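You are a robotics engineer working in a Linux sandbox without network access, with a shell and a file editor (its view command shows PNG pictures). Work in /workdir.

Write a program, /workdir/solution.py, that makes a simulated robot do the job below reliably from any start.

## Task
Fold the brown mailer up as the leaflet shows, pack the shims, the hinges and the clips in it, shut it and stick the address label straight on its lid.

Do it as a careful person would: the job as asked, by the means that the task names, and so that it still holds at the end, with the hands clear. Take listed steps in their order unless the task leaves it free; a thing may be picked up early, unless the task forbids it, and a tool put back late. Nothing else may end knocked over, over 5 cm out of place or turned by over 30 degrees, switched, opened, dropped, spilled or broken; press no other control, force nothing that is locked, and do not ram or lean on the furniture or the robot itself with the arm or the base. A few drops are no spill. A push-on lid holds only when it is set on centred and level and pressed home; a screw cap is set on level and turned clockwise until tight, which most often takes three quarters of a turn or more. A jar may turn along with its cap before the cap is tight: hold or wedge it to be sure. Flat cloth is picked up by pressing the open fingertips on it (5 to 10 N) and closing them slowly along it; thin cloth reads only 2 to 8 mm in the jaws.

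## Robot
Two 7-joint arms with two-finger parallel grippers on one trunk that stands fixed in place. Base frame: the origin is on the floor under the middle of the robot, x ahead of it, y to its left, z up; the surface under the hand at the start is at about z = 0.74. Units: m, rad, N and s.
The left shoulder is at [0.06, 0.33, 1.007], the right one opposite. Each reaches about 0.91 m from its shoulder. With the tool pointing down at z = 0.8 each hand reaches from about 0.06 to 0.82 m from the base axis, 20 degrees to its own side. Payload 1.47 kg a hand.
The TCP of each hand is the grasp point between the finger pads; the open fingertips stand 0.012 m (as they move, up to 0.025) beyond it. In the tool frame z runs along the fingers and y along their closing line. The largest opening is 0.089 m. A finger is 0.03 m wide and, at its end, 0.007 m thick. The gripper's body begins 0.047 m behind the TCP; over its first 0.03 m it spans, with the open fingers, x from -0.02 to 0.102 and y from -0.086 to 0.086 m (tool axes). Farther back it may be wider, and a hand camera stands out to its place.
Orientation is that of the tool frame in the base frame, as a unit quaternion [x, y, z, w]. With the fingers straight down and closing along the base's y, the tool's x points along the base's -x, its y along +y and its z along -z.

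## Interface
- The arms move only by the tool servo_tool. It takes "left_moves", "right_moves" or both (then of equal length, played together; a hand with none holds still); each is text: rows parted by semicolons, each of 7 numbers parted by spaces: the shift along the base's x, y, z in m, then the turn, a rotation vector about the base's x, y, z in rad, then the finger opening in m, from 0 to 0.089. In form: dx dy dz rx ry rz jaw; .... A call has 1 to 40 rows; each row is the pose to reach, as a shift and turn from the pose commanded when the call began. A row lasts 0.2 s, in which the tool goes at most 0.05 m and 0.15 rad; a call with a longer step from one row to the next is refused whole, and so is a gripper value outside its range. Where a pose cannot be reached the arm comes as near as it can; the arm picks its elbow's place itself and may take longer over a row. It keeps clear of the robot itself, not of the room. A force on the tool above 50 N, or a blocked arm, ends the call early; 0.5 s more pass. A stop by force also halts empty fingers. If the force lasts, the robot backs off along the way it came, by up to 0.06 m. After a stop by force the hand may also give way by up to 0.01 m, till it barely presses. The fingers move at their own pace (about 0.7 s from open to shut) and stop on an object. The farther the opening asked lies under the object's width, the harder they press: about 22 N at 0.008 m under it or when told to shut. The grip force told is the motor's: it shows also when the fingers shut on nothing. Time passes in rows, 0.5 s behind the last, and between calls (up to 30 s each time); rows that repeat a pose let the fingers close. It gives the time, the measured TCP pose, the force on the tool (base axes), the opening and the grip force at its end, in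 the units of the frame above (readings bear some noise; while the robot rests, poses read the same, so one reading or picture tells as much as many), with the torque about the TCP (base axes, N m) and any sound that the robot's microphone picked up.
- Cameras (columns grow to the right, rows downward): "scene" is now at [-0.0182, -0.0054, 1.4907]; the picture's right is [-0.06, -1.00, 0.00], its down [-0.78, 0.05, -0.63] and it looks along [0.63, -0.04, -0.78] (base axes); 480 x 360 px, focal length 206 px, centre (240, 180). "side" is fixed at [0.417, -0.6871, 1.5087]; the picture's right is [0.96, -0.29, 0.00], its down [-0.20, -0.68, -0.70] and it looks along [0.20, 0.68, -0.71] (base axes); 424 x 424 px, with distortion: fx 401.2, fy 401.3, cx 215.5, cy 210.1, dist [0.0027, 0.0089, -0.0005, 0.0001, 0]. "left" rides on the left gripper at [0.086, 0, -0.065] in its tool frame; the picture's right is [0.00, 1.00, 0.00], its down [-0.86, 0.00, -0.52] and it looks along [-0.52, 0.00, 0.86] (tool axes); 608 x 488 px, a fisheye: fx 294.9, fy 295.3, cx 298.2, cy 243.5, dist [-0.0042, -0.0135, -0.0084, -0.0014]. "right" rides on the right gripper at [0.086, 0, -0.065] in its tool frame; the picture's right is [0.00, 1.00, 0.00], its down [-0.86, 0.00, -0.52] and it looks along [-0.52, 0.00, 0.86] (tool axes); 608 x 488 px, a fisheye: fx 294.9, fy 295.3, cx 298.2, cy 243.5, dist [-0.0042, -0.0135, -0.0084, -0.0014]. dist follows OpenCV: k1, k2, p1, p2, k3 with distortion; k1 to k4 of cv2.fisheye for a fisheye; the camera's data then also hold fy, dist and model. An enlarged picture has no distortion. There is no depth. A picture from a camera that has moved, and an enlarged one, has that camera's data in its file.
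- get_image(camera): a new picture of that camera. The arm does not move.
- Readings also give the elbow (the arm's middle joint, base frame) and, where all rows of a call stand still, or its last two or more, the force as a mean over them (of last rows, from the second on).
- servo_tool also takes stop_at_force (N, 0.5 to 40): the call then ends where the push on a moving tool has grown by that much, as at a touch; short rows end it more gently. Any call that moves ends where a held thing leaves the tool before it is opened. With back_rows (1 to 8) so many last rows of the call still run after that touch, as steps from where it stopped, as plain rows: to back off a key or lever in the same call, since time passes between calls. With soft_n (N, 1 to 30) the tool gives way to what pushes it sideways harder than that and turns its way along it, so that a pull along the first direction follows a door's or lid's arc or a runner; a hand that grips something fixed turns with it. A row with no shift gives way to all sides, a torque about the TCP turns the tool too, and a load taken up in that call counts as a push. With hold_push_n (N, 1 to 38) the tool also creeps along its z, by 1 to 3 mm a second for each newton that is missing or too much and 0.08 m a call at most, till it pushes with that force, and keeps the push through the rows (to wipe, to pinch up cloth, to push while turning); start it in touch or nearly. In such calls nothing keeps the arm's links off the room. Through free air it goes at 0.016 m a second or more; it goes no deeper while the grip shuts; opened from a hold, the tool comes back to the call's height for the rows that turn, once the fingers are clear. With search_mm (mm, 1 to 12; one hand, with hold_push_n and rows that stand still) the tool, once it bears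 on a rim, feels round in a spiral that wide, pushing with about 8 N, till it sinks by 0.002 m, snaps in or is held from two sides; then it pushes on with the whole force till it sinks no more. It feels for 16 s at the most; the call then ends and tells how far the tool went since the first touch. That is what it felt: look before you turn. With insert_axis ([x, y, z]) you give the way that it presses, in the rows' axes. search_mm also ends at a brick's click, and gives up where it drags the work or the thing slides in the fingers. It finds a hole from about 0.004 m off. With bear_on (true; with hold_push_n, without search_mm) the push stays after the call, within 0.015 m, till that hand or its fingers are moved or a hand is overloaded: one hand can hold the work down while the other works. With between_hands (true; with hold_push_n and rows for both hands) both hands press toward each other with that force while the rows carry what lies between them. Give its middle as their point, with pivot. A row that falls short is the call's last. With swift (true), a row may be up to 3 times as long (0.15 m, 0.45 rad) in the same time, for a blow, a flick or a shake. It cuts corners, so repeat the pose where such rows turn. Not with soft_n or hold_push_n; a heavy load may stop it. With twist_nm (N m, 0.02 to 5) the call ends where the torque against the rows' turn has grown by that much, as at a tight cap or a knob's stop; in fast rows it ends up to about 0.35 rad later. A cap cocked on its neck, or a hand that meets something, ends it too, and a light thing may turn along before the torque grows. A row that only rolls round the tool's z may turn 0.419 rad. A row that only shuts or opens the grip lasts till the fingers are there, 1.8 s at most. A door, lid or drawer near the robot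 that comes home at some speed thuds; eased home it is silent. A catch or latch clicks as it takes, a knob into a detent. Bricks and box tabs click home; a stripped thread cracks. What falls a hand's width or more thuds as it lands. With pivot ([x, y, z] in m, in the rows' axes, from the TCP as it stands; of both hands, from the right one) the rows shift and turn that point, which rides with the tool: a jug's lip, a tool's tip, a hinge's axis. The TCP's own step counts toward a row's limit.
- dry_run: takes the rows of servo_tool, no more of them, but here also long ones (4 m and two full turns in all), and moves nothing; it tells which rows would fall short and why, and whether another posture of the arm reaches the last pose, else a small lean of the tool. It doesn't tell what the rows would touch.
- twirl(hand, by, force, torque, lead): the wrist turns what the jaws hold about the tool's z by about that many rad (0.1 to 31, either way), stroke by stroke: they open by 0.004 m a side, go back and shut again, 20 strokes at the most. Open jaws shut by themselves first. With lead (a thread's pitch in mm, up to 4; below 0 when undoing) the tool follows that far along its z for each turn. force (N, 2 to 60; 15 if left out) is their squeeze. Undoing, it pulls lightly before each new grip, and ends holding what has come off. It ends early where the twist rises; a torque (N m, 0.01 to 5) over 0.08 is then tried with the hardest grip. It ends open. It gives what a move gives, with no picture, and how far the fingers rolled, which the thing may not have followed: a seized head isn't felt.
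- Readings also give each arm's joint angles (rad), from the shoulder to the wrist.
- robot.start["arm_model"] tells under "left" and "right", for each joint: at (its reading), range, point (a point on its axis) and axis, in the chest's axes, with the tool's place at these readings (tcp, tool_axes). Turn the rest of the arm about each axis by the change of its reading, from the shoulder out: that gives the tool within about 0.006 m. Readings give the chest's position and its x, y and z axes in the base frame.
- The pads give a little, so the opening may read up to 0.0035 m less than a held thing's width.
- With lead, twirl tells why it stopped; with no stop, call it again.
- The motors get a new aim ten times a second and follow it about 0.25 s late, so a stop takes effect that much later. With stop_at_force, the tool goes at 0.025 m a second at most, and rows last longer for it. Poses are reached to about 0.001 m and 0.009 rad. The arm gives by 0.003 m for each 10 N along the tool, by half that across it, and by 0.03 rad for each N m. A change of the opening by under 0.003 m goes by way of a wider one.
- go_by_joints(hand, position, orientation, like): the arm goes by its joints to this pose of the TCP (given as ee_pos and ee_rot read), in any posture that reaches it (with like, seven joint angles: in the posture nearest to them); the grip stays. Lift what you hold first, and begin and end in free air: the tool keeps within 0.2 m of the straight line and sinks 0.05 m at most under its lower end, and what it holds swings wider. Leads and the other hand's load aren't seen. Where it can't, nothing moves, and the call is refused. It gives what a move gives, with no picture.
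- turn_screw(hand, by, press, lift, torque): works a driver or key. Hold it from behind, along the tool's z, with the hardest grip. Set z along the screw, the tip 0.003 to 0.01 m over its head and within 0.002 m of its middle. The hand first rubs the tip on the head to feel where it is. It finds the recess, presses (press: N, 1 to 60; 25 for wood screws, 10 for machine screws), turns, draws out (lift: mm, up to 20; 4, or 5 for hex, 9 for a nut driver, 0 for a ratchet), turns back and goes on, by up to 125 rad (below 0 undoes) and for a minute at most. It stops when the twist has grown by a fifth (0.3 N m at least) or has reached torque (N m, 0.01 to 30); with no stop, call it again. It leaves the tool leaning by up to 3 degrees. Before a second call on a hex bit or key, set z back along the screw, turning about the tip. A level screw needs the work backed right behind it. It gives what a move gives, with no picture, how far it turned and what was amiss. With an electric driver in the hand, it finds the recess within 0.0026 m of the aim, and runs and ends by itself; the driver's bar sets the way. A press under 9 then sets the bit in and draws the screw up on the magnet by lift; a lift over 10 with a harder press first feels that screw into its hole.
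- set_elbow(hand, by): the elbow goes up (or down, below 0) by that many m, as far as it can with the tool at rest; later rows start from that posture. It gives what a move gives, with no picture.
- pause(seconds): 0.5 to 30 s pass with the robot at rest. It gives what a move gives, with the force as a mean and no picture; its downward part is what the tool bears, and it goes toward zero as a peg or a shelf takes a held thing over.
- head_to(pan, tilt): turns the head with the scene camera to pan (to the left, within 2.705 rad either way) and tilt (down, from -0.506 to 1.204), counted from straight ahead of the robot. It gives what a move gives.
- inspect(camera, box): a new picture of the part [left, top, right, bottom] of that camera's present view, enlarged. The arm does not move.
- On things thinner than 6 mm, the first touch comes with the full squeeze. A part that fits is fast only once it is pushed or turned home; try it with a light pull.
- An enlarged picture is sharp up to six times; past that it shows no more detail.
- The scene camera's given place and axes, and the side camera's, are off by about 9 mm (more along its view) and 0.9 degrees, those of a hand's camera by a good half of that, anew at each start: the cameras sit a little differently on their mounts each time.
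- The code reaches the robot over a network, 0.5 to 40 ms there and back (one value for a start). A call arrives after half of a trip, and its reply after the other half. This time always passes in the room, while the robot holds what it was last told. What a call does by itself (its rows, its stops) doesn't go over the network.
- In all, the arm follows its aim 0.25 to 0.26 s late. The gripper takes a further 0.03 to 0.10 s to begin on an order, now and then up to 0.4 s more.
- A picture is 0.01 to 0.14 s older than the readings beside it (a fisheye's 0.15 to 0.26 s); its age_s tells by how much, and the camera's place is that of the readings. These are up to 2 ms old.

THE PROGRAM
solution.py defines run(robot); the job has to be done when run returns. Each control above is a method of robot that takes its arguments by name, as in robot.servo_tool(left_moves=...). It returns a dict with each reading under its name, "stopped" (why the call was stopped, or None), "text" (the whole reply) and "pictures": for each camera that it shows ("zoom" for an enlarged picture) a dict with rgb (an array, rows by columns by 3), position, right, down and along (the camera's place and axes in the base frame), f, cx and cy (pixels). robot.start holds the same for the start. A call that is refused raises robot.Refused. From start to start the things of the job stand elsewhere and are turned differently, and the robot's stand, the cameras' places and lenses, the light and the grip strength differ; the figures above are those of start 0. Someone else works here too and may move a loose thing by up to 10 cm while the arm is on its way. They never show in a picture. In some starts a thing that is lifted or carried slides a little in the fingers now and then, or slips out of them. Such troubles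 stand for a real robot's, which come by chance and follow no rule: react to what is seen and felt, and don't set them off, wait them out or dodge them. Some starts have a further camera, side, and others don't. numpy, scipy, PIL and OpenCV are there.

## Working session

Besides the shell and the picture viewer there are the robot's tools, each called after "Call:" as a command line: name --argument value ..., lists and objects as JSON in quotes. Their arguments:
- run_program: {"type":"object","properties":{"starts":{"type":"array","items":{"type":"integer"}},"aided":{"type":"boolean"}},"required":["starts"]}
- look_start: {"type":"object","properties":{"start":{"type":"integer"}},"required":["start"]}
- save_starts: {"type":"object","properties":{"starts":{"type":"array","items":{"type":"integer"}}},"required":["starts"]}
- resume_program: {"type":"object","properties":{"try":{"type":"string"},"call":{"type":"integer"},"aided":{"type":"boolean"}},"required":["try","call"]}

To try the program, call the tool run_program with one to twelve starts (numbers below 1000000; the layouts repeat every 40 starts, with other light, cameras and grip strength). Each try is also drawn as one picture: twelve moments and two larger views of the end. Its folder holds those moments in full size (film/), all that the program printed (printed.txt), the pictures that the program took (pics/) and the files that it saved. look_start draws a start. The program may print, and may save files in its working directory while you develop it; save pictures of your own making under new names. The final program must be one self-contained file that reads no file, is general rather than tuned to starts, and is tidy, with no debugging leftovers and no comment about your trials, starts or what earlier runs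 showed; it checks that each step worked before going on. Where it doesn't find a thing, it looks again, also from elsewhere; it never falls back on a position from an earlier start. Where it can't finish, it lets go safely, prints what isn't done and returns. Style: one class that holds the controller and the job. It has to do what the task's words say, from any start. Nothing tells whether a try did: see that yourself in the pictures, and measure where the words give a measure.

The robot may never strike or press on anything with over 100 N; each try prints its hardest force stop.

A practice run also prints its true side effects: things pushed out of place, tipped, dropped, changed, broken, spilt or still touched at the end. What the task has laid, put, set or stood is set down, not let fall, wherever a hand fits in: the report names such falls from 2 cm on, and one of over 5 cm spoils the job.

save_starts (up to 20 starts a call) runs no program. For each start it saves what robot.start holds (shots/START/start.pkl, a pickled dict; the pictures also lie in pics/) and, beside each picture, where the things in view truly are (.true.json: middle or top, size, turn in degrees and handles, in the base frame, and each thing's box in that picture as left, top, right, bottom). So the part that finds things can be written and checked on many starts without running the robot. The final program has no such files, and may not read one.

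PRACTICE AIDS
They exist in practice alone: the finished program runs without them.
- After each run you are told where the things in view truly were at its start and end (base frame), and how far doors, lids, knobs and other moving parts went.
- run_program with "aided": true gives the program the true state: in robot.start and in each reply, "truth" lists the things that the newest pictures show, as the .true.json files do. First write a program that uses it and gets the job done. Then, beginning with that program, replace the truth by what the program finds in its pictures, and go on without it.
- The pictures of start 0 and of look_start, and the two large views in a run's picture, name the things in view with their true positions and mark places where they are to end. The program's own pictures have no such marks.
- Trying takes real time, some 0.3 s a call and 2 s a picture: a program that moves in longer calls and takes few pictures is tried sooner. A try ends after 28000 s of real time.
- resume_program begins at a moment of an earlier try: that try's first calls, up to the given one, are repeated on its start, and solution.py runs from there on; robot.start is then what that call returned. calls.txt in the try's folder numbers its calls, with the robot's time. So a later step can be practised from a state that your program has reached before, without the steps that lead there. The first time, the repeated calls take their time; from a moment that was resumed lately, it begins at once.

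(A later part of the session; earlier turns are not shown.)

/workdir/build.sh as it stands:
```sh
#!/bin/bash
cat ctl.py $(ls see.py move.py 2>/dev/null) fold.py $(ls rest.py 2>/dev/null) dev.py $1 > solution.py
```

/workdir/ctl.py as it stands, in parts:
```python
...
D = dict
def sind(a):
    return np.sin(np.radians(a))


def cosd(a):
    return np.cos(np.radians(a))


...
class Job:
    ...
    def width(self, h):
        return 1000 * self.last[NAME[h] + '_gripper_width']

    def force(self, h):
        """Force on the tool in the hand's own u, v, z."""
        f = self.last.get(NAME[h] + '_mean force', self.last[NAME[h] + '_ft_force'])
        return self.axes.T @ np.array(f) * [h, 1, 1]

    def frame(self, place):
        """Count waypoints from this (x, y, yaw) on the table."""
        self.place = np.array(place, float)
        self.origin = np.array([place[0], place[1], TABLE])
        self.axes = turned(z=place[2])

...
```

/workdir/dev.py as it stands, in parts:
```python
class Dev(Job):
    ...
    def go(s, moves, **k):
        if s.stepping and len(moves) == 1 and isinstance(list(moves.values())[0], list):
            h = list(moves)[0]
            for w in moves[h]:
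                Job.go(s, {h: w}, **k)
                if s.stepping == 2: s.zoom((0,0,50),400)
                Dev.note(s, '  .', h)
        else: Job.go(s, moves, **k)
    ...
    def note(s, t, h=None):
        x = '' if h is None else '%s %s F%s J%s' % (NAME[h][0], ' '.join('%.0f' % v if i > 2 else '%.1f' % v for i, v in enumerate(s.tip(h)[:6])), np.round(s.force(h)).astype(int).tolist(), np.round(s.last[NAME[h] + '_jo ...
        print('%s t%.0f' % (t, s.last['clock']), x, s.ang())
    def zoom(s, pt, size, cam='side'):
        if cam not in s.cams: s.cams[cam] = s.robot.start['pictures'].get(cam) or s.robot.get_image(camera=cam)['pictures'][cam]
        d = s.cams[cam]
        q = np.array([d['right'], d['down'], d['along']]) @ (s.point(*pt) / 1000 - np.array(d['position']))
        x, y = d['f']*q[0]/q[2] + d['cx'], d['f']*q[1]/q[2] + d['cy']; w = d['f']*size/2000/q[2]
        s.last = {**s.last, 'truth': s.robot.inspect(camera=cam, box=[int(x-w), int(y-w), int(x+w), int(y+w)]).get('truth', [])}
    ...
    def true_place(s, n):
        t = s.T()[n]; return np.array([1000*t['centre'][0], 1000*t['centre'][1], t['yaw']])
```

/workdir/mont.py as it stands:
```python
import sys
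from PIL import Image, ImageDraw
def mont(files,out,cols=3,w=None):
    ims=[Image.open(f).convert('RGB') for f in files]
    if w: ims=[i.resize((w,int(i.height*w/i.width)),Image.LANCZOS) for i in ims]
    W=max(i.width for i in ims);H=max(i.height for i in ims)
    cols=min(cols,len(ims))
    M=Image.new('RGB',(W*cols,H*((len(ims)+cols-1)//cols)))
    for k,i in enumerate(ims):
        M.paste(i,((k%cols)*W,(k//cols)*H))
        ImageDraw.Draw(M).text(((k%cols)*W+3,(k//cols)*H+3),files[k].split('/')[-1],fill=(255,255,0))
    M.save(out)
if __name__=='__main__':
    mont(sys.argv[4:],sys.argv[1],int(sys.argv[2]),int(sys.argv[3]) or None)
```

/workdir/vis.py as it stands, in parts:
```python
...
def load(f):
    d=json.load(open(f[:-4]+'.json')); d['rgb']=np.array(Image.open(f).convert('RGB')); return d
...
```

View /workdir/tmp/m.png

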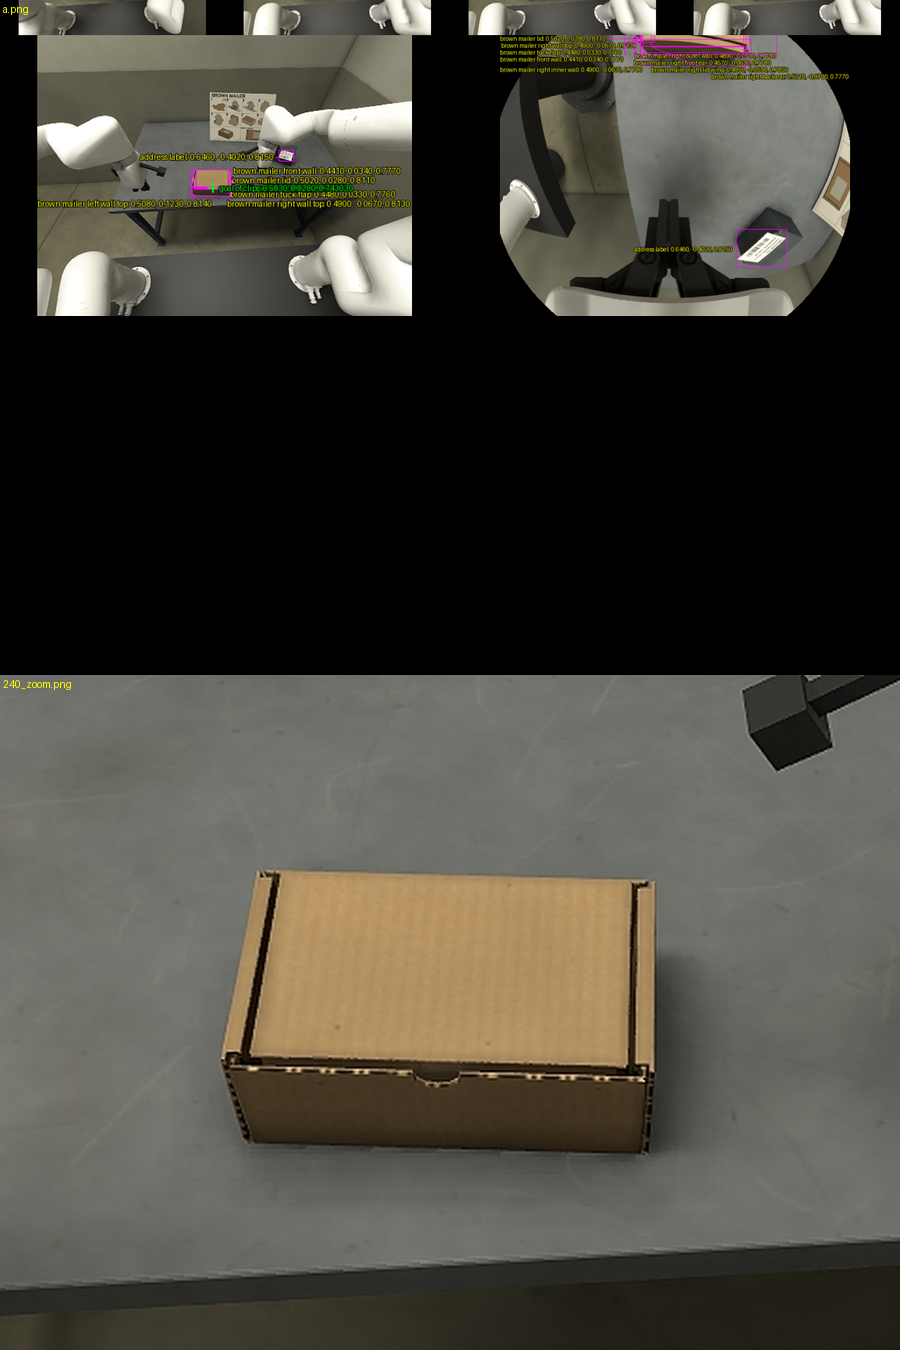

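```bash
cd /workdir && cat vis.py lay.py && python3 - <<'EOF'
import json,glob,numpy as np
from PIL import Image
M=Image.new('RGB',(1600,1100))
k=0
for i in range(40):
    f=glob.glob(f'shots/{i}/pics/*scene.true.json')[0]
    T={t['name']:t for t in json.load(open(f))['things']}
    im=Image.open(f.replace('.true.json','.png')).convert('RGB')
    if 'leaflet' in T:
        b=T['leaflet']['box']
    else:
        a=np.array(im).astype(int); continue
    M.paste(im.crop(b).resize((320,220),Image.LANCZOS),((k%5)*320,(k//5)*220)); k+=1
print(k); M.save('tmp/a.png')
EOF
python3 mont.py tmp/m.png 4 400 runs/003_start0/pics/*zoom.png
```

```text
import numpy as np, cv2, json
from PIL import Image
def load(f):
    d=json.load(open(f[:-4]+'.json')); d['rgb']=np.array(Image.open(f).convert('RGB')); return d
def proj(d,P):
    R=np.array([d['right'],d['down'],d['along']]); q=(P-np.array(d['position']))@R.T
    x,y=q[...,0]/q[...,2],q[...,1]/q[...,2]
    m=d.get('model')
    if m=='fisheye':
        r=np.hypot(q[...,0],q[...,1])+1e-12; t=np.arctan2(r,q[...,2]); k=d['dist']
        td=t*(1+k[0]*t**2+k[1]*t**4+k[2]*t**6+k[3]*t**8); x=q[...,0]/r*td; y=q[...,1]/r*td
    elif m=='radial':
        k1,k2,p1,p2,k3=d['dist']; r2=x*x+y*y; g=1+k1*r2+k2*r2**2+k3*r2**3
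        x,y=x*g+2*p1*x*y+p2*(r2+2*x*x),y*g+p1*(r2+2*y*y)+2*p2*x*y
    return np.stack([d['f']*x+d['cx'],d.get('fy',d['f'])*y+d['cy']],-1)
def rect(d,c,yaw,ur,vr,s,z=0.743):
    u,v=np.meshgrid(np.arange(ur[0],ur[1],1/s),np.arange(vr[1],vr[0],-1/s))
    P=np.stack([c[0]+(u*np.cos(yaw)-v*np.sin(yaw))/1000,c[1]+(u*np.sin(yaw)+v*np.cos(yaw))/1000,0*u+z],-1)
    m=proj(d,P).astype(np.float32)-0.5
    return cv2.remap(d['rgb'],m[...,0],m[...,1],cv2.INTER_CUBIC)
import json,glob,numpy as np,cv2
half=[(0,-127.3),(94.5,-127.3),(121,-124),(145,-110),(145,-58),(170,-56),(248,-49),(248,49),(170,56),(145,58),(145,110),(121,124),(95,127),(128,151),(149.5,176),(149.5,206.5),(87.5,228.5),(82.5,280),(62,300.8),(0,300.8)]
OUT=np.array(half+[(-u,v) for u,v in half[::-1]])
def truth(i):
    T={}
    for f in glob.glob(f'shots/{i}/pics/*.true.json'):
        for t in json.load(open(f))['things']: T[t['name']]=t
    return T
def place(P,c,y):
    y=np.radians(y); return np.array(c[:2])+P@np.array([[np.cos(y),np.sin(y)],[-np.sin(y),np.cos(y)]])/1000
def box(a,b): return np.array([(-a,-b),(a,-b),(a,b),(-a,b)])/2
if __name__=='__main__':
    ims=[]
    for i in range(40):
        T=truth(i); im=np.full((165,250,3),255,np.uint8)
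        px=lambda Q: np.int32(np.stack([125-Q[:,1]*190,165-(Q[:,0]-0.15)*190],1))
        for x in (0.3,0.5,0.7,0.9): cv2.polylines(im,[px(np.array([(x,-1),(x,1)]))],0,(225,225,225))
        cv2.line(im,(125,0),(125,165),(225,225,225))
        m=T['brown mailer']; cv2.fillPoly(im,[px(place(OUT,m['centre'],m['yaw']))],(90,150,200))
        for n,s,col in (('shims',(110,54),(0,160,0)),('hinges',(100,50),(0,0,220)),('clips',(95,52),(220,60,0)),('address label',(90,70),(0,0,0))):
            if n in T: cv2.fillPoly(im,[px(place(box(*s),T[n]['centre'],T[n]['yaw']))],col)
        if 'address label' in T: cv2.polylines(im,[px(place(box(120,118)+[0,48],T['address label']['centre'],T['address label']['yaw']))],1,(0,0,0))
        cv2.putText(im,str(i),(3,15),0,0.5,(0,0,0)); cv2.rectangle(im,(0,0),(249,164),(0,0,0)); ims.append(im)
    cv2.imwrite('tmp/m.png',np.vstack([np.hstack(ims[k:k+5]) for k in range(0,40,5)]))
0
```

View /workdir/tmp/m.png

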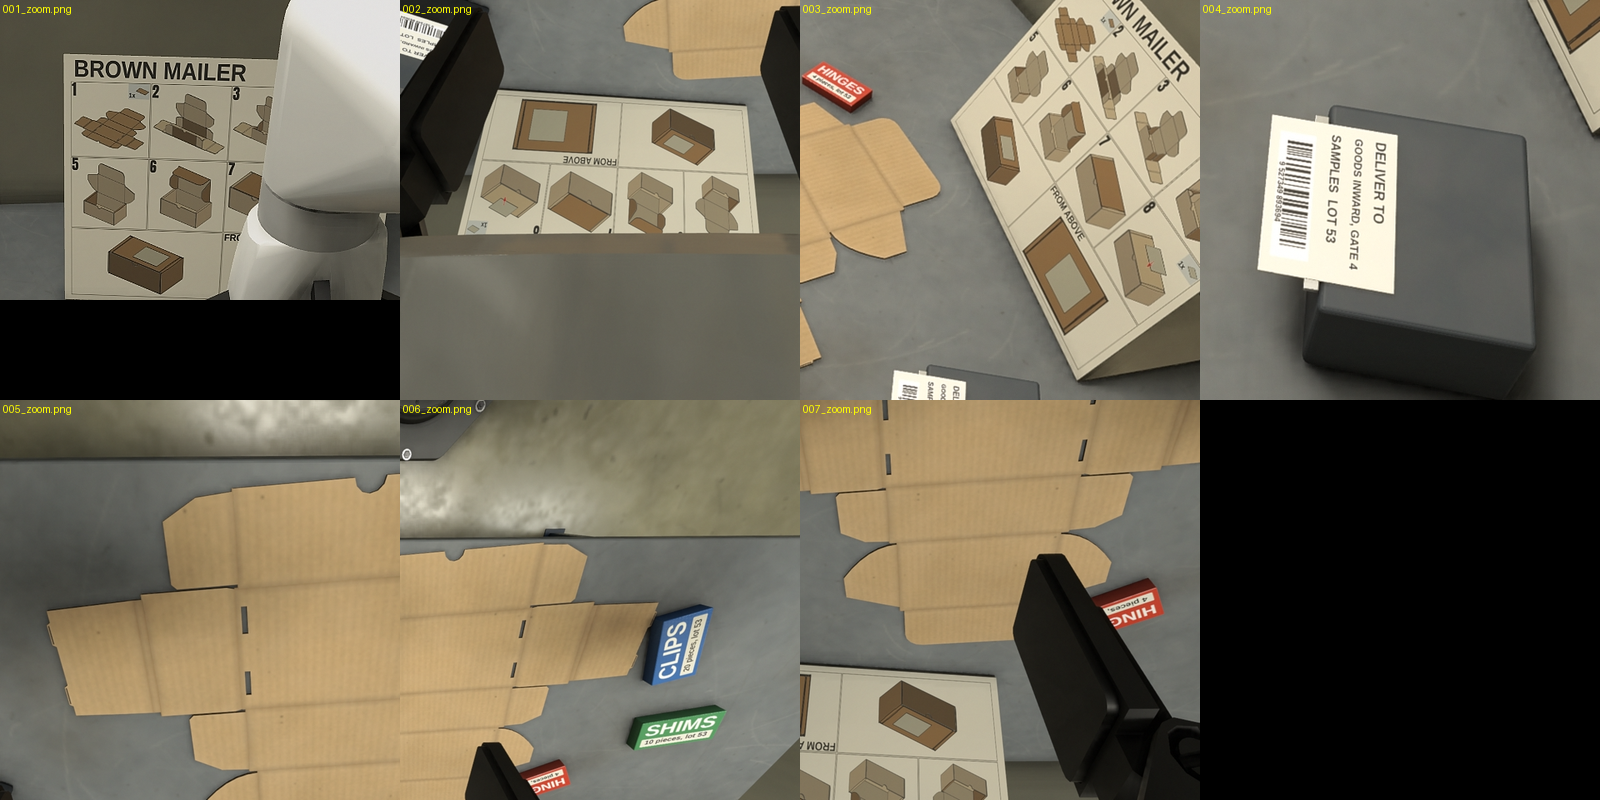

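```bash
cd /workdir && python3 - <<'EOF'
import json,glob,numpy as np,cv2
from PIL import Image
M=Image.new('RGB',(1600,1500))
im=Image.open('runs/003_start0/pics/002_zoom.png').convert('RGB'); print(im.size)
s=im.width/400
M.paste(im.crop([int(x*s) for x in (50,80,370,240)]).rotate(180).resize((1000,500),Image.LANCZOS),(0,0))
im=Image.open('runs/003_start0/pics/003_zoom.png').convert('RGB')
M.paste(im.crop([int(x*s) for x in (150,90,400,380)]).resize((431,500),Image.LANCZOS),(1000,0))
for i in range(40):
    f=glob.glob(f'shots/{i}/pics/*scene.png')[0]
    im=Image.open(f).convert('RGB')
    M.paste(im.crop((200,50,360,210)).resize((200,200),Image.LANCZOS),((i%8)*200,500+(i//8)*200))
M.save('tmp/a.png')
EOF
```

```text
(608, 608)
```

View /workdir/tmp/a.png

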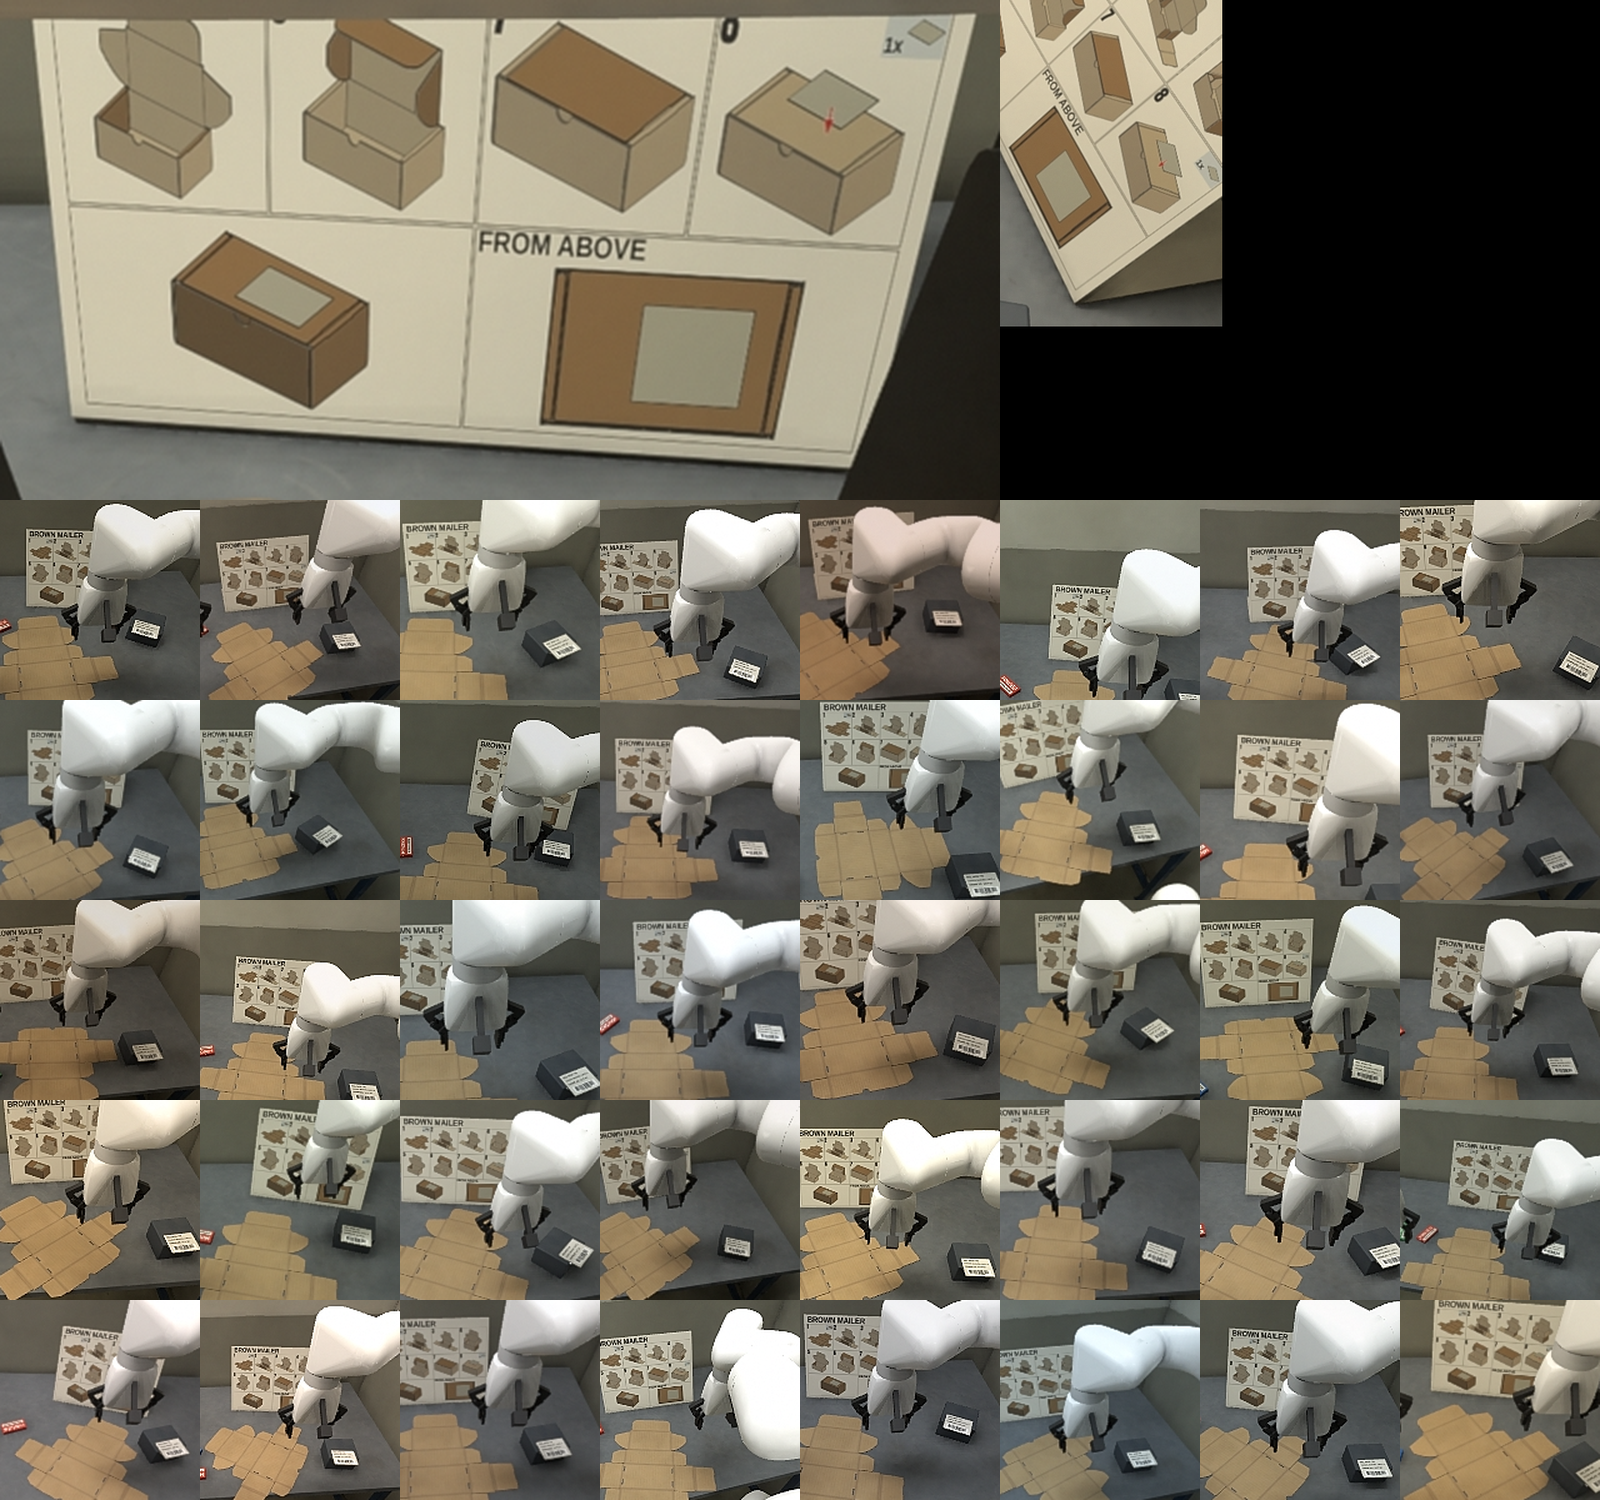

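```bash
cd /workdir && cat > e2.py <<'EOF'
def run(robot):
    s=Dev(robot); lab=s.true_place('address label')
    s.frame(lab); s.ang=lambda: str([s.T().get(n,{}).get(k) for n in ('address label',) for k in ('centre','yaw','tilt','foot_top_z')])
    def shot(t,size=200):
        s.zoom((0,0,90),size,'side'); s.note(t+' w%.1f'%s.width(R),R)
    s.go({R:[D(z=200),D(u=0,v=-90,z=130,a=-90,lu=0,lv=30,w=30,ox=0,oy=0),D(v=-60,z=90,lv=70)]})
    s.go({R:[D(v=-20,z=75)]},speed=15); shot('in')
    s.go({R:D(w=0)},rest=2); shot('pinch')
    s.go({R:[D(v=-16,z=86)]},speed=4); shot('1')
    s.go({R:[D(v=-10,z=100)]},speed=4); shot('2')
    s.go({R:[D(v=-4,z=115)]},speed=4); shot('3')
    s.go({R:[D(v=-4,z=135)]},speed=4); shot('4')
    s.go({R:[D(v=-30,z=160)]},speed=10); shot('5',260)
    s.last=robot.get_image(camera='right')
EOF
./build.sh e2.py
```

```text
(no output)
```

Call:
resume_program --try "062_start0" --call 195 --aided true

```text
start 0: the program ran to its end; ended at 375 s after 17 calls; force stops 0; side effects: parcel label feed tipped; parcel label is still touched; picture: runs/064_start0/film.png
truly, at the start (base frame, m): brown mailer middle [0.518, -0.03, 0.741], turned -86.0 degrees; shims middle [0.638, 0.327, 0.748], turned 102.0 degrees; brown mailer inside top [0.522, -0.029, 0.743], turned -86.0 degrees; hinges middle [0.754, 0.154, 0.748], turned -61.0 degrees; clips middle [0.505, 0.257, 0.748], turned -161.0 degrees; address label middle [0.646, -0.402, 0.815], turned -117.0 degrees; brown mailer left inner wall middle [0.501, 0.182, 0.741], turned to 0.0 degrees (shut 90.0, open 0.0); brown mailer left wall top middle [0.504, 0.144, 0.741], turned to 0.0 degrees (shut 90.0, open 0.0); brown mailer left outer wall middle [0.507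, 0.104, 0.741], turned to -0.0 degrees (shut 90.0, open 0.0); brown mailer left front ear middle [0.419, 0.083, 0.741], turned to -0.0 degrees (shut 90.0, open 0.0); brown mailer right front ear middle [0.437, -0.156, 0.741], turned to -0.0 degrees (shut 90.0, open 0.0); brown mailer left back ear middle [0.598, 0.096, 0.741], turned to 0.0 degrees (shut 90.0, open 0.0); brown mailer right outer wall middle [0.528, -0.164, 0.741], turned to -0.0 degrees (shut 90.0, open 0.0); brown mailer right wall top middle [0.531, -0.203, 0.741], turned to 0.0 degrees (shut 90.0, open 0.0); brown mailer front wall middle [0.427, -0.037, 0.741], turned to 0.0 degrees (shut 90.0, open 0.0); brown mailer right inner wall middle [0.534, -0.242, 0.741], turned to 0.0 degrees (shut 90.0, open 0.0)
truly, at the end (base frame, m): brown mailer middle [0.499, 0.028, 0.741], turned -95.0 degrees; brown mailer inside top [0.503, 0.028, 0.743], turned -95.0 degrees; address label middle [0.633, -0.39, 0.875], turned -103.0 degrees; label feeder middle [0.631, -0.384, 0.815], turned -103.0 degrees; brown mailer left wall top middle [0.508, 0.123, 0.814], turned to 82.3 degrees (shut 90.0, open 0.0); brown mailer left front ear middle [0.475, 0.126, 0.778], turned to 89.5 degrees (shut 90.0, open 0.0); brown mailer left outer wall middle [0.508, 0.126, 0.778], turned to 89.6 degrees (shut 90.0, open 0.0); brown mailer left inner wall middle [0.507, 0.119, 0.779], turned to 97.1 degrees (shut 90.0, open 0.0); brown mailer left lid wing middle [0.512, 0.115, 0.785], turned to 89.2 degrees (shut 90.0, open 0.0); brown mailer front wall middle [0.441, 0.034, 0.777], turned to 85.9 degrees (shut 90.0, open 0.0); brown mailer tuck flap middle [0.448, 0.033, 0.776], turned to 85.4 degrees (shut 90.0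, open 0.0); brown mailer lid middle [0.502, 0.028, 0.811], turned to 93.9 degrees (shut 90.0, open 0.0); brown mailer right wall top middle [0.49, -0.067, 0.813], turned to 91.5 degrees (shut 90.0, open 0.0); brown mailer right outer wall middle [0.489, -0.07, 0.778], turned to 89.6 degrees (shut 90.0, open 0.0); brown mailer back wall middle [0.555, 0.023, 0.778], turned to 88.6 degrees (shut 90.0, open 0.0); leaflet middle [0.961, -0.182, 0.873], turned -96.0 degrees
truly, parts that move: brown mailer left inner wall turns from 90 (shut) to 0 (open) degrees: 0 at the start, 0 to 97.1 on the way, 97.1 at the end; brown mailer left wall top turns from 90 (shut) to 0 (open) degrees: 0 at the start, 0 to 82.3 on the way, 82.3 at the end; brown mailer left outer wall turns from 90 (shut) to 0 (open) degrees: -0 at the start, -0 to 89.6 on the way, 89.6 at the end; brown mailer left front ear turns from 90 (shut) to 0 (open) degrees: -0 at the start, -0 to 89.5 on the way, 89.5 at the end; brown mailer right front ear turns from 90 (shut) to 0 (open) degrees: -0 at the start, -0 to 89.5 on the way, 89.5 at the end; brown mailer left back ear turns from 90 (shut) to 0 (open) degrees: 0 at the start, 0 to 0 on the way, 0 at the end; brown mailer right outer wall turns from 90 (shut) to 0 (open) degrees: -0 at the start, -0 to 89.6 on the way, 89.6 at the end; brown mailer right wall top turns from 90 (shut) to 0 (open) degrees: 0 at the start, 0 to 91.5 on the way, 91.5 at the end
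in w30.1 t365 r -1.1 -19.9 75.2 -90 -0 70 F[0, 0, 0] J[-2.5, 0.7, 1.6] [[0.646, -0.402, 0.815], -117.0, 0, [0.815, 0.816]]
pinch w0.7 t367 r -0.4 -19.5 78.4 -90 -0 70 F[1, -3, 7] J[-2.5, 0.7, 1.6] [[0.646, -0.402, 0.819], -117.0, 0, [0.815, 0.823]]
1 w0.7 t368 r -0.7 -16.5 82.9 -90 -0 69 F[-2, 1, -11] J[-2.5, 0.6, 1.6] [[0.649, -0.403, 0.823], -117.0, 2, [0.818, 0.828]]
2 w0.7 t369 r 1.3 -7.8 96.6 -90 -0 69 F[0, 5, -14] J[-2.5, 0.6, 1.6] [[0.656, -0.409, 0.834], -116.0, 9, [0.825, 0.842]]
3 w0.7 t371 r 2.3 -3.2 109.7 -90 0 69 F[0, 5, -15] J[-2.5, 0.6, 1.5] [[0.66, -0.411, 0.844], -116.0, 16, [0.832, 0.855]]
4 w1.5 t372 r 2.3 -4.0 128.6 -91 0 69 F[0, 4, -16] J[-2.5, 0.6, 1.4] [[0.658, -0.41, 0.858], -114.0, 29, [0.841, 0.875]]
5 w5.8 t375 r 0.3 -31.1 159.2 -90 1 69 F[0, 1, -19] J[-2.3, 0.6, 1.2] [[0.633, -0.39, 0.875], -103.0, 56, [0.843, 0.908]]
```

```bash
cd /workdir && d=$(ls -d runs/* | sort | tail -1); python3 mont.py tmp/m.png 4 400 $d/pics/*zoom.png $d/pics/*right.png
```

```text
(no output)
```

View /workdir/tmp/m.png

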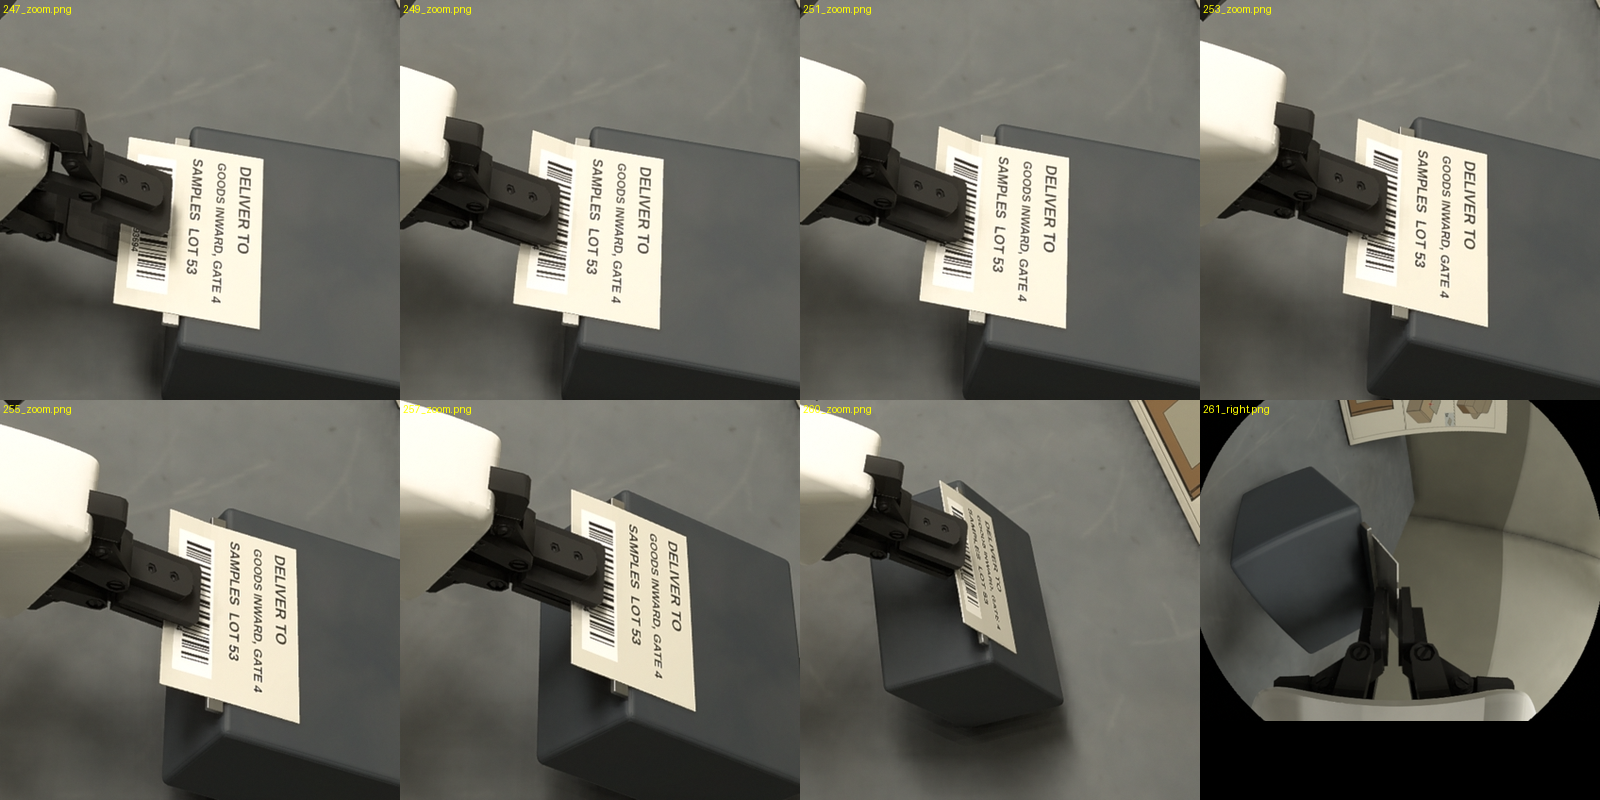

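```bash
cd /workdir
cat > e2.py <<'EOF'
def run(robot):
    s=Dev(robot); lab=s.true_place('address label')
    s.frame(lab); s.ang=lambda: str([s.T().get(n,{}).get(k) for n in ('address label',) for k in ('centre','yaw','tilt','foot_top_z')])
    def shot(t,size=200):
        s.zoom((0,-30,90),size,'side'); s.note(t+' w%.1f'%s.width(R),R)
    s.go({R:[D(z=200),D(u=0,v=-90,z=130,a=-90,lu=0,lv=30,w=30,ox=0,oy=0),D(v=-60,z=84,lv=82)]})
    s.go({R:[D(v=-20,z=76)]},speed=15)
    s.go({R:D(w=0)},rest=2); shot('pinch')
    for v in (-24,-28,-34,-45,-60,-85):
        s.go({R:[D(v=v)]},speed=4); shot('%d'%v)
    s.go({R:[D(z=130)]},speed=10); s.note('up',R)
    s.last=robot.get_image(camera='right')
EOF
./build.sh e2.py
```

```text
(no output)
```

Call:
resume_program --try "062_start0" --call 195 --aided true

```text
start 0: the program ran to its end; ended at 376 s after 19 calls; force stops 0; side effects: parcel label is still touched; picture: runs/065_start0/film.png
truly, at the start (base frame, m): brown mailer middle [0.518, -0.03, 0.741], turned -86.0 degrees; shims middle [0.638, 0.327, 0.748], turned 102.0 degrees; brown mailer inside top [0.522, -0.029, 0.743], turned -86.0 degrees; hinges middle [0.754, 0.154, 0.748], turned -61.0 degrees; clips middle [0.505, 0.257, 0.748], turned -161.0 degrees; address label middle [0.646, -0.402, 0.815], turned -117.0 degrees; brown mailer left inner wall middle [0.501, 0.182, 0.741], turned to 0.0 degrees (shut 90.0, open 0.0); brown mailer left wall top middle [0.504, 0.144, 0.741], turned to 0.0 degrees (shut 90.0, open 0.0); brown mailer left outer wall middle [0.507, 0.104, 0.741], turned to -0.0 degrees (shut 90.0, open 0.0); brown mailer left front ear middle [0.419, 0.083, 0.741], turned to -0.0 degrees (shut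 90.0, open 0.0); brown mailer right front ear middle [0.437, -0.156, 0.741], turned to -0.0 degrees (shut 90.0, open 0.0); brown mailer left back ear middle [0.598, 0.096, 0.741], turned to 0.0 degrees (shut 90.0, open 0.0); brown mailer right outer wall middle [0.528, -0.164, 0.741], turned to -0.0 degrees (shut 90.0, open 0.0); brown mailer right wall top middle [0.531, -0.203, 0.741], turned to 0.0 degrees (shut 90.0, open 0.0); brown mailer front wall middle [0.427, -0.037, 0.741], turned to 0.0 degrees (shut 90.0, open 0.0); brown mailer right inner wall middle [0.534, -0.242, 0.741], turned to 0.0 degrees (shut 90.0, open 0.0)
truly, at the end (base frame, m): brown mailer middle [0.499, 0.028, 0.741], turned -95.0 degrees; brown mailer inside top [0.503, 0.028, 0.743], turned -95.0 degrees; address label middle [0.586, -0.374, 0.853], turned -121.0 degrees; label feeder middle [0.61, -0.388, 0.798], turned -121.0 degrees; brown mailer left wall top middle [0.508, 0.123, 0.814], turned to 82.3 degrees (shut 90.0, open 0.0); brown mailer left front ear middle [0.475, 0.126, 0.778], turned to 89.5 degrees (shut 90.0, open 0.0); brown mailer left outer wall middle [0.508, 0.126, 0.778], turned to 89.6 degrees (shut 90.0, open 0.0); brown mailer left inner wall middle [0.507, 0.119, 0.779], turned to 97.1 degrees (shut 90.0, open 0.0); brown mailer left lid wing middle [0.512, 0.115, 0.785], turned to 89.2 degrees (shut 90.0, open 0.0); brown mailer right wall top middle [0.49, -0.067, 0.813], turned to 91.5 degrees (shut 90.0, open 0.0); brown mailer right outer wall middle [0.489, -0.07, 0.778], turned to 89.6 degrees (shut 90.0, open 0.0); brown mailer front wall middle [0.441, 0.034, 0.777], turned to 85.9 degrees (shut 90.0, open 0.0); brown mailer tuck flap middle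 [0.448, 0.033, 0.776], turned to 85.4 degrees (shut 90.0, open 0.0); brown mailer lid middle [0.502, 0.028, 0.811], turned to 93.9 degrees (shut 90.0, open 0.0); brown mailer back wall middle [0.555, 0.023, 0.778], turned to 88.6 degrees (shut 90.0, open 0.0); leaflet middle [0.961, -0.182, 0.873], turned -96.0 degrees
truly, parts that move: brown mailer left inner wall turns from 90 (shut) to 0 (open) degrees: 0 at the start, 0 to 97.1 on the way, 97.1 at the end; brown mailer left wall top turns from 90 (shut) to 0 (open) degrees: 0 at the start, 0 to 82.3 on the way, 82.3 at the end; brown mailer left outer wall turns from 90 (shut) to 0 (open) degrees: -0 at the start, -0 to 89.6 on the way, 89.6 at the end; brown mailer left front ear turns from 90 (shut) to 0 (open) degrees: -0 at the start, -0 to 89.5 on the way, 89.5 at the end; brown mailer right front ear turns from 90 (shut) to 0 (open) degrees: -0 at the start, -0 to 89.5 on the way, 89.5 at the end; brown mailer left back ear turns from 90 (shut) to 0 (open) degrees: 0 at the start, 0 to 0 on the way, 0 at the end; brown mailer right outer wall turns from 90 (shut) to 0 (open) degrees: -0 at the start, -0 to 89.6 on the way, 89.6 at the end; brown mailer right wall top turns from 90 (shut) to 0 (open) degrees: 0 at the start, 0 to 91.5 on the way, 91.5 at the end
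pinch w0.4 t367 r -0.3 -20.0 76.6 -90 0 82 F[1, -2, 2] J[-2.4, 1.0, 1.7] [[0.647, -0.402, 0.817], -117.0, 0, [0.815, 0.819]]
-24 w0.4 t368 r -0.3 -20.0 76.8 -90 0 82 F[-1, 7, 0] J[-2.4, 1.0, 1.7] [[0.647, -0.402, 0.817], -117.0, 0, [0.815, 0.819]]
-28 w0.4 t369 r -0.4 -21.2 76.8 -90 0 82 F[-2, 15, 0] J[-2.4, 1.0, 1.7] [[0.646, -0.401, 0.817], -117.0, 0, [0.815, 0.819]]
-34 w0.4 t370 r -0.0 -28.5 76.8 -90 0 82 F[-1, 12, 0] J[-2.4, 1.0, 1.7] [[0.639, -0.399, 0.817], -117.0, 0, [0.815, 0.819]]
-45 w0.4 t371 r 0.5 -40.0 77.2 -90 0 82 F[0, 10, 0] J[-2.4, 1.0, 1.7] [[0.629, -0.394, 0.817], -117.0, 0, [0.815, 0.819]]
-60 w0.4 t372 r 0.8 -55.0 77.0 -90 0 82 F[1, 11, 1] J[-2.3, 1.0, 1.7] [[0.616, -0.387, 0.817], -117.0, 0, [0.815, 0.819]]
-85 w0.4 t374 r 0.6 -78.7 77.0 -90 1 82 F[1, 12, 0] J[-2.3, 1.1, 1.7] [[0.595, -0.377, 0.817], -118.0, 0, [0.815, 0.819]]
up t376 r 1.4 -87.0 124.4 -89 0 81 F[-1, 3, -15] J[-2.3, 1.0, 1.5] [[0.586, -0.374, 0.853], -121.0, 24, [0.838, 0.868]]
```

```bash
cd /workdir && d=$(ls -d runs/* | sort | tail -1); python3 mont.py tmp/m.png 4 400 $d/pics/*zoom.png $d/pics/*right.png
```

```text
(no output)
```

View /workdir/tmp/m.png

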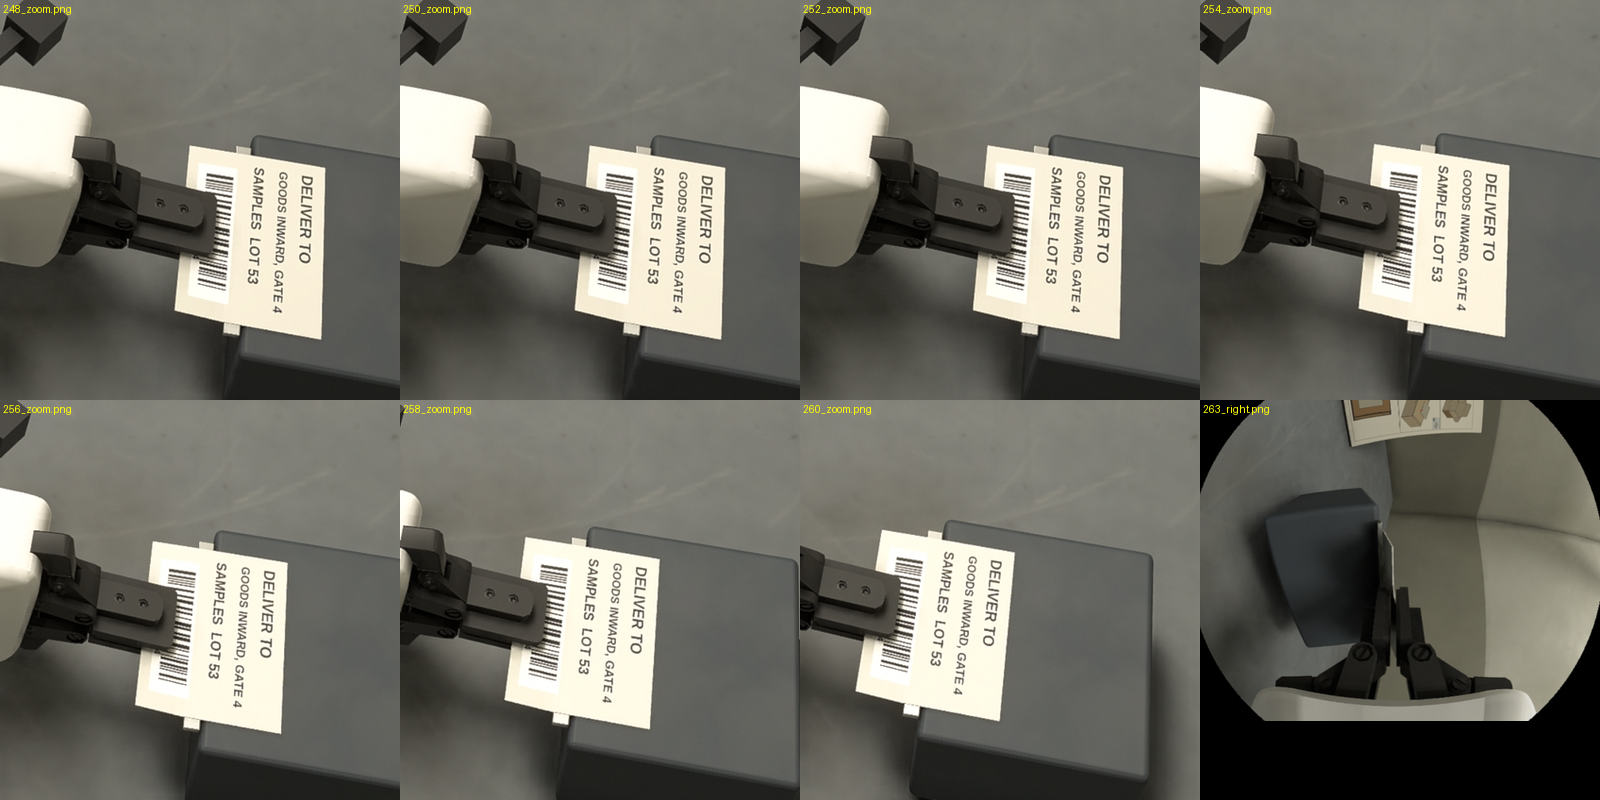

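```bash
cd /workdir
cat > e2.py <<'EOF'
def run(robot):
    s=Dev(robot); lab=s.true_place('address label')
    s.frame(lab); s.ang=lambda: str([s.T().get(n,{}).get(k) for n in ('address label',) for k in ('centre','yaw','tilt','foot_top_z')])
    def shot(t,size=200):
        s.cams={}; s.zoom((0,0,90),size,'right'); s.note(t+' w%.1f'%s.width(R),R)
    s.go({R:[D(z=200),D(u=0,v=-90,z=130,a=-90,lu=0,lv=30,w=30,ox=0,oy=0),D(v=-60,z=90,lv=70)]})
    arc=lambda t: D(v=-11.7-8.8*sind(t),z=75.5+8.8*cosd(t),lv=t)
    s.go({R:[arc(70)]},speed=15)
    s.go({R:D(w=0)},rest=2); shot('pinch')
    s.go({R:[arc(t) for t in (60,50,40,30)]},speed=4); shot('30')
    s.go({R:[arc(t) for t in (20,10,0)]},speed=4); shot('0')
    for d in (3,3,5,8,10,15,20):
        s.go({R:[D(dz=d,dv=d)]},speed=4); shot('%d'%d)
        if np.linalg.norm(s.force(R))>12: break
    s.last=robot.get_image(camera='right')
EOF
./build.sh e2.py
```

```text
(no output)
```

Call:
resume_program --try "062_start0" --call 195 --aided true

```text
start 0: the program crashed; ended at 367 s after 5 calls; force stops 0; side effects: parcel label is still touched; picture: runs/066_start0/film.png
truly, at the start (base frame, m): brown mailer middle [0.518, -0.03, 0.741], turned -86.0 degrees; shims middle [0.638, 0.327, 0.748], turned 102.0 degrees; brown mailer inside top [0.522, -0.029, 0.743], turned -86.0 degrees; hinges middle [0.754, 0.154, 0.748], turned -61.0 degrees; clips middle [0.505, 0.257, 0.748], turned -161.0 degrees; address label middle [0.646, -0.402, 0.815], turned -117.0 degrees; brown mailer left inner wall middle [0.501, 0.182, 0.741], turned to 0.0 degrees (shut 90.0, open 0.0); brown mailer left wall top middle [0.504, 0.144, 0.741], turned to 0.0 degrees (shut 90.0, open 0.0); brown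 mailer left outer wall middle [0.507, 0.104, 0.741], turned to -0.0 degrees (shut 90.0, open 0.0); brown mailer left front ear middle [0.419, 0.083, 0.741], turned to -0.0 degrees (shut 90.0, open 0.0); brown mailer right front ear middle [0.437, -0.156, 0.741], turned to -0.0 degrees (shut 90.0, open 0.0); brown mailer left back ear middle [0.598, 0.096, 0.741], turned to 0.0 degrees (shut 90.0, open 0.0); brown mailer right outer wall middle [0.528, -0.164, 0.741], turned to -0.0 degrees (shut 90.0, open 0.0); brown mailer right wall top middle [0.531, -0.203, 0.741], turned to 0.0 degrees (shut 90.0, open 0.0); brown mailer front wall middle [0.427, -0.037, 0.741], turned to 0.0 degrees (shut 90.0, open 0.0); brown mailer right inner wall middle [0.534, -0.242, 0.741], turned to 0.0 degrees (shut 90.0, open 0.0)
truly, at the end (base frame, m): brown mailer middle [0.499, 0.028, 0.741], turned -95.0 degrees; brown mailer inside top [0.503, 0.028, 0.743], turned -95.0 degrees; address label middle [0.646, -0.402, 0.819], turned -117.0 degrees; label feeder middle [0.689, -0.424, 0.777], turned -117.0 degrees; brown mailer left wall top middle [0.508, 0.123, 0.814], turned to 82.3 degrees (shut 90.0, open 0.0); brown mailer left front ear middle [0.475, 0.126, 0.778], turned to 89.5 degrees (shut 90.0, open 0.0); brown mailer left outer wall middle [0.508, 0.126, 0.778], turned to 89.6 degrees (shut 90.0, open 0.0); brown mailer left inner wall middle [0.507, 0.119, 0.779], turned to 97.1 degrees (shut 90.0, open 0.0); brown mailer left lid wing middle [0.512, 0.115, 0.785], turned to 89.2 degrees (shut 90.0, open 0.0); brown mailer front wall middle [0.441, 0.034, 0.777], turned to 85.9 degrees (shut 90.0, open 0.0); brown mailer tuck flap middle [0.448, 0.033, 0.776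], turned to 85.4 degrees (shut 90.0, open 0.0); brown mailer lid middle [0.502, 0.028, 0.811], turned to 93.9 degrees (shut 90.0, open 0.0); brown mailer right wall top middle [0.49, -0.067, 0.813], turned to 91.5 degrees (shut 90.0, open 0.0); brown mailer right outer wall middle [0.489, -0.07, 0.778], turned to 89.6 degrees (shut 90.0, open 0.0); brown mailer back wall middle [0.555, 0.023, 0.778], turned to 88.6 degrees (shut 90.0, open 0.0); leaflet middle [0.961, -0.182, 0.873], turned -96.0 degrees
truly, parts that move: brown mailer left inner wall turns from 90 (shut) to 0 (open) degrees: 0 at the start, 0 to 97.1 on the way, 97.1 at the end; brown mailer left wall top turns from 90 (shut) to 0 (open) degrees: 0 at the start, 0 to 82.3 on the way, 82.3 at the end; brown mailer left outer wall turns from 90 (shut) to 0 (open) degrees: -0 at the start, -0 to 89.6 on the way, 89.6 at the end; brown mailer left front ear turns from 90 (shut) to 0 (open) degrees: -0 at the start, -0 to 89.5 on the way, 89.5 at the end; brown mailer right front ear turns from 90 (shut) to 0 (open) degrees: -0 at the start, -0 to 89.5 on the way, 89.5 at the end; brown mailer left back ear turns from 90 (shut) to 0 (open) degrees: 0 at the start, 0 to 0 on the way, 0 at the end; brown mailer right outer wall turns from 90 (shut) to 0 (open) degrees: -0 at the start, -0 to 89.6 on the way, 89.6 at the end; brown mailer right wall top turns from 90 (shut) to 0 (open) degrees: 0 at the start, 0 to 91.5 on the way, 91.5 at the end
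Traceback (most recent call last):
  File "solution.py", line 520, in run
    s.go({R:D(w=0)},rest=2); shot('pinch')
                             ~~~~^^^^^^^^^
  File "solution.py", line 516, in shot
    s.cams={}; s.zoom((0,0,90),size,'right'); s.note(t+' w%.1f'%s.width(R),R)
               ~~~~~~^^^^^^^^^^^^^^^^^^^^^^^
  File "solution.py", line 496, in zoom
    s.last = {**s.last, 'truth': s.robot.inspect(camera=cam, box=[int(x-w), int(y-w), int(x+w), int(y+w)]).get('truth', [])}
                                 ~~~~~~~~~~~~~~~^^^^^^^^^^^^^^^^^^^^^^^^^^^^^^^^^^^^^^^^^^^^^^^^^^^^^^^^^^
Refused: 508 is not a number from 0 to 488
```

```bash
cd /workdir && d=$(ls -d runs/* | sort | tail -1); python3 mont.py tmp/m.png 4 400 $d/pics/*zoom.png
```

```text
Traceback (most recent call last):
  File "/workdir/mont.py", line 14, in <module>
    mont(sys.argv[4:],sys.argv[1],int(sys.argv[2]),int(sys.argv[3]) or None)
    ~~~~^^^^^^^^^^^^^^^^^^^^^^^^^^^^^^^^^^^^^^^^^^^^^^^^^^^^^^^^^^^^^^^^^^^^
  File "/workdir/mont.py", line 4, in mont
    ims=[Image.open(f).convert('RGB') for f in files]
         ~~~~~~~~~~^^^
FileNotFoundError: [Errno 2] No such file or directory: 'runs/066_start0/pics/*zoom.png'
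```

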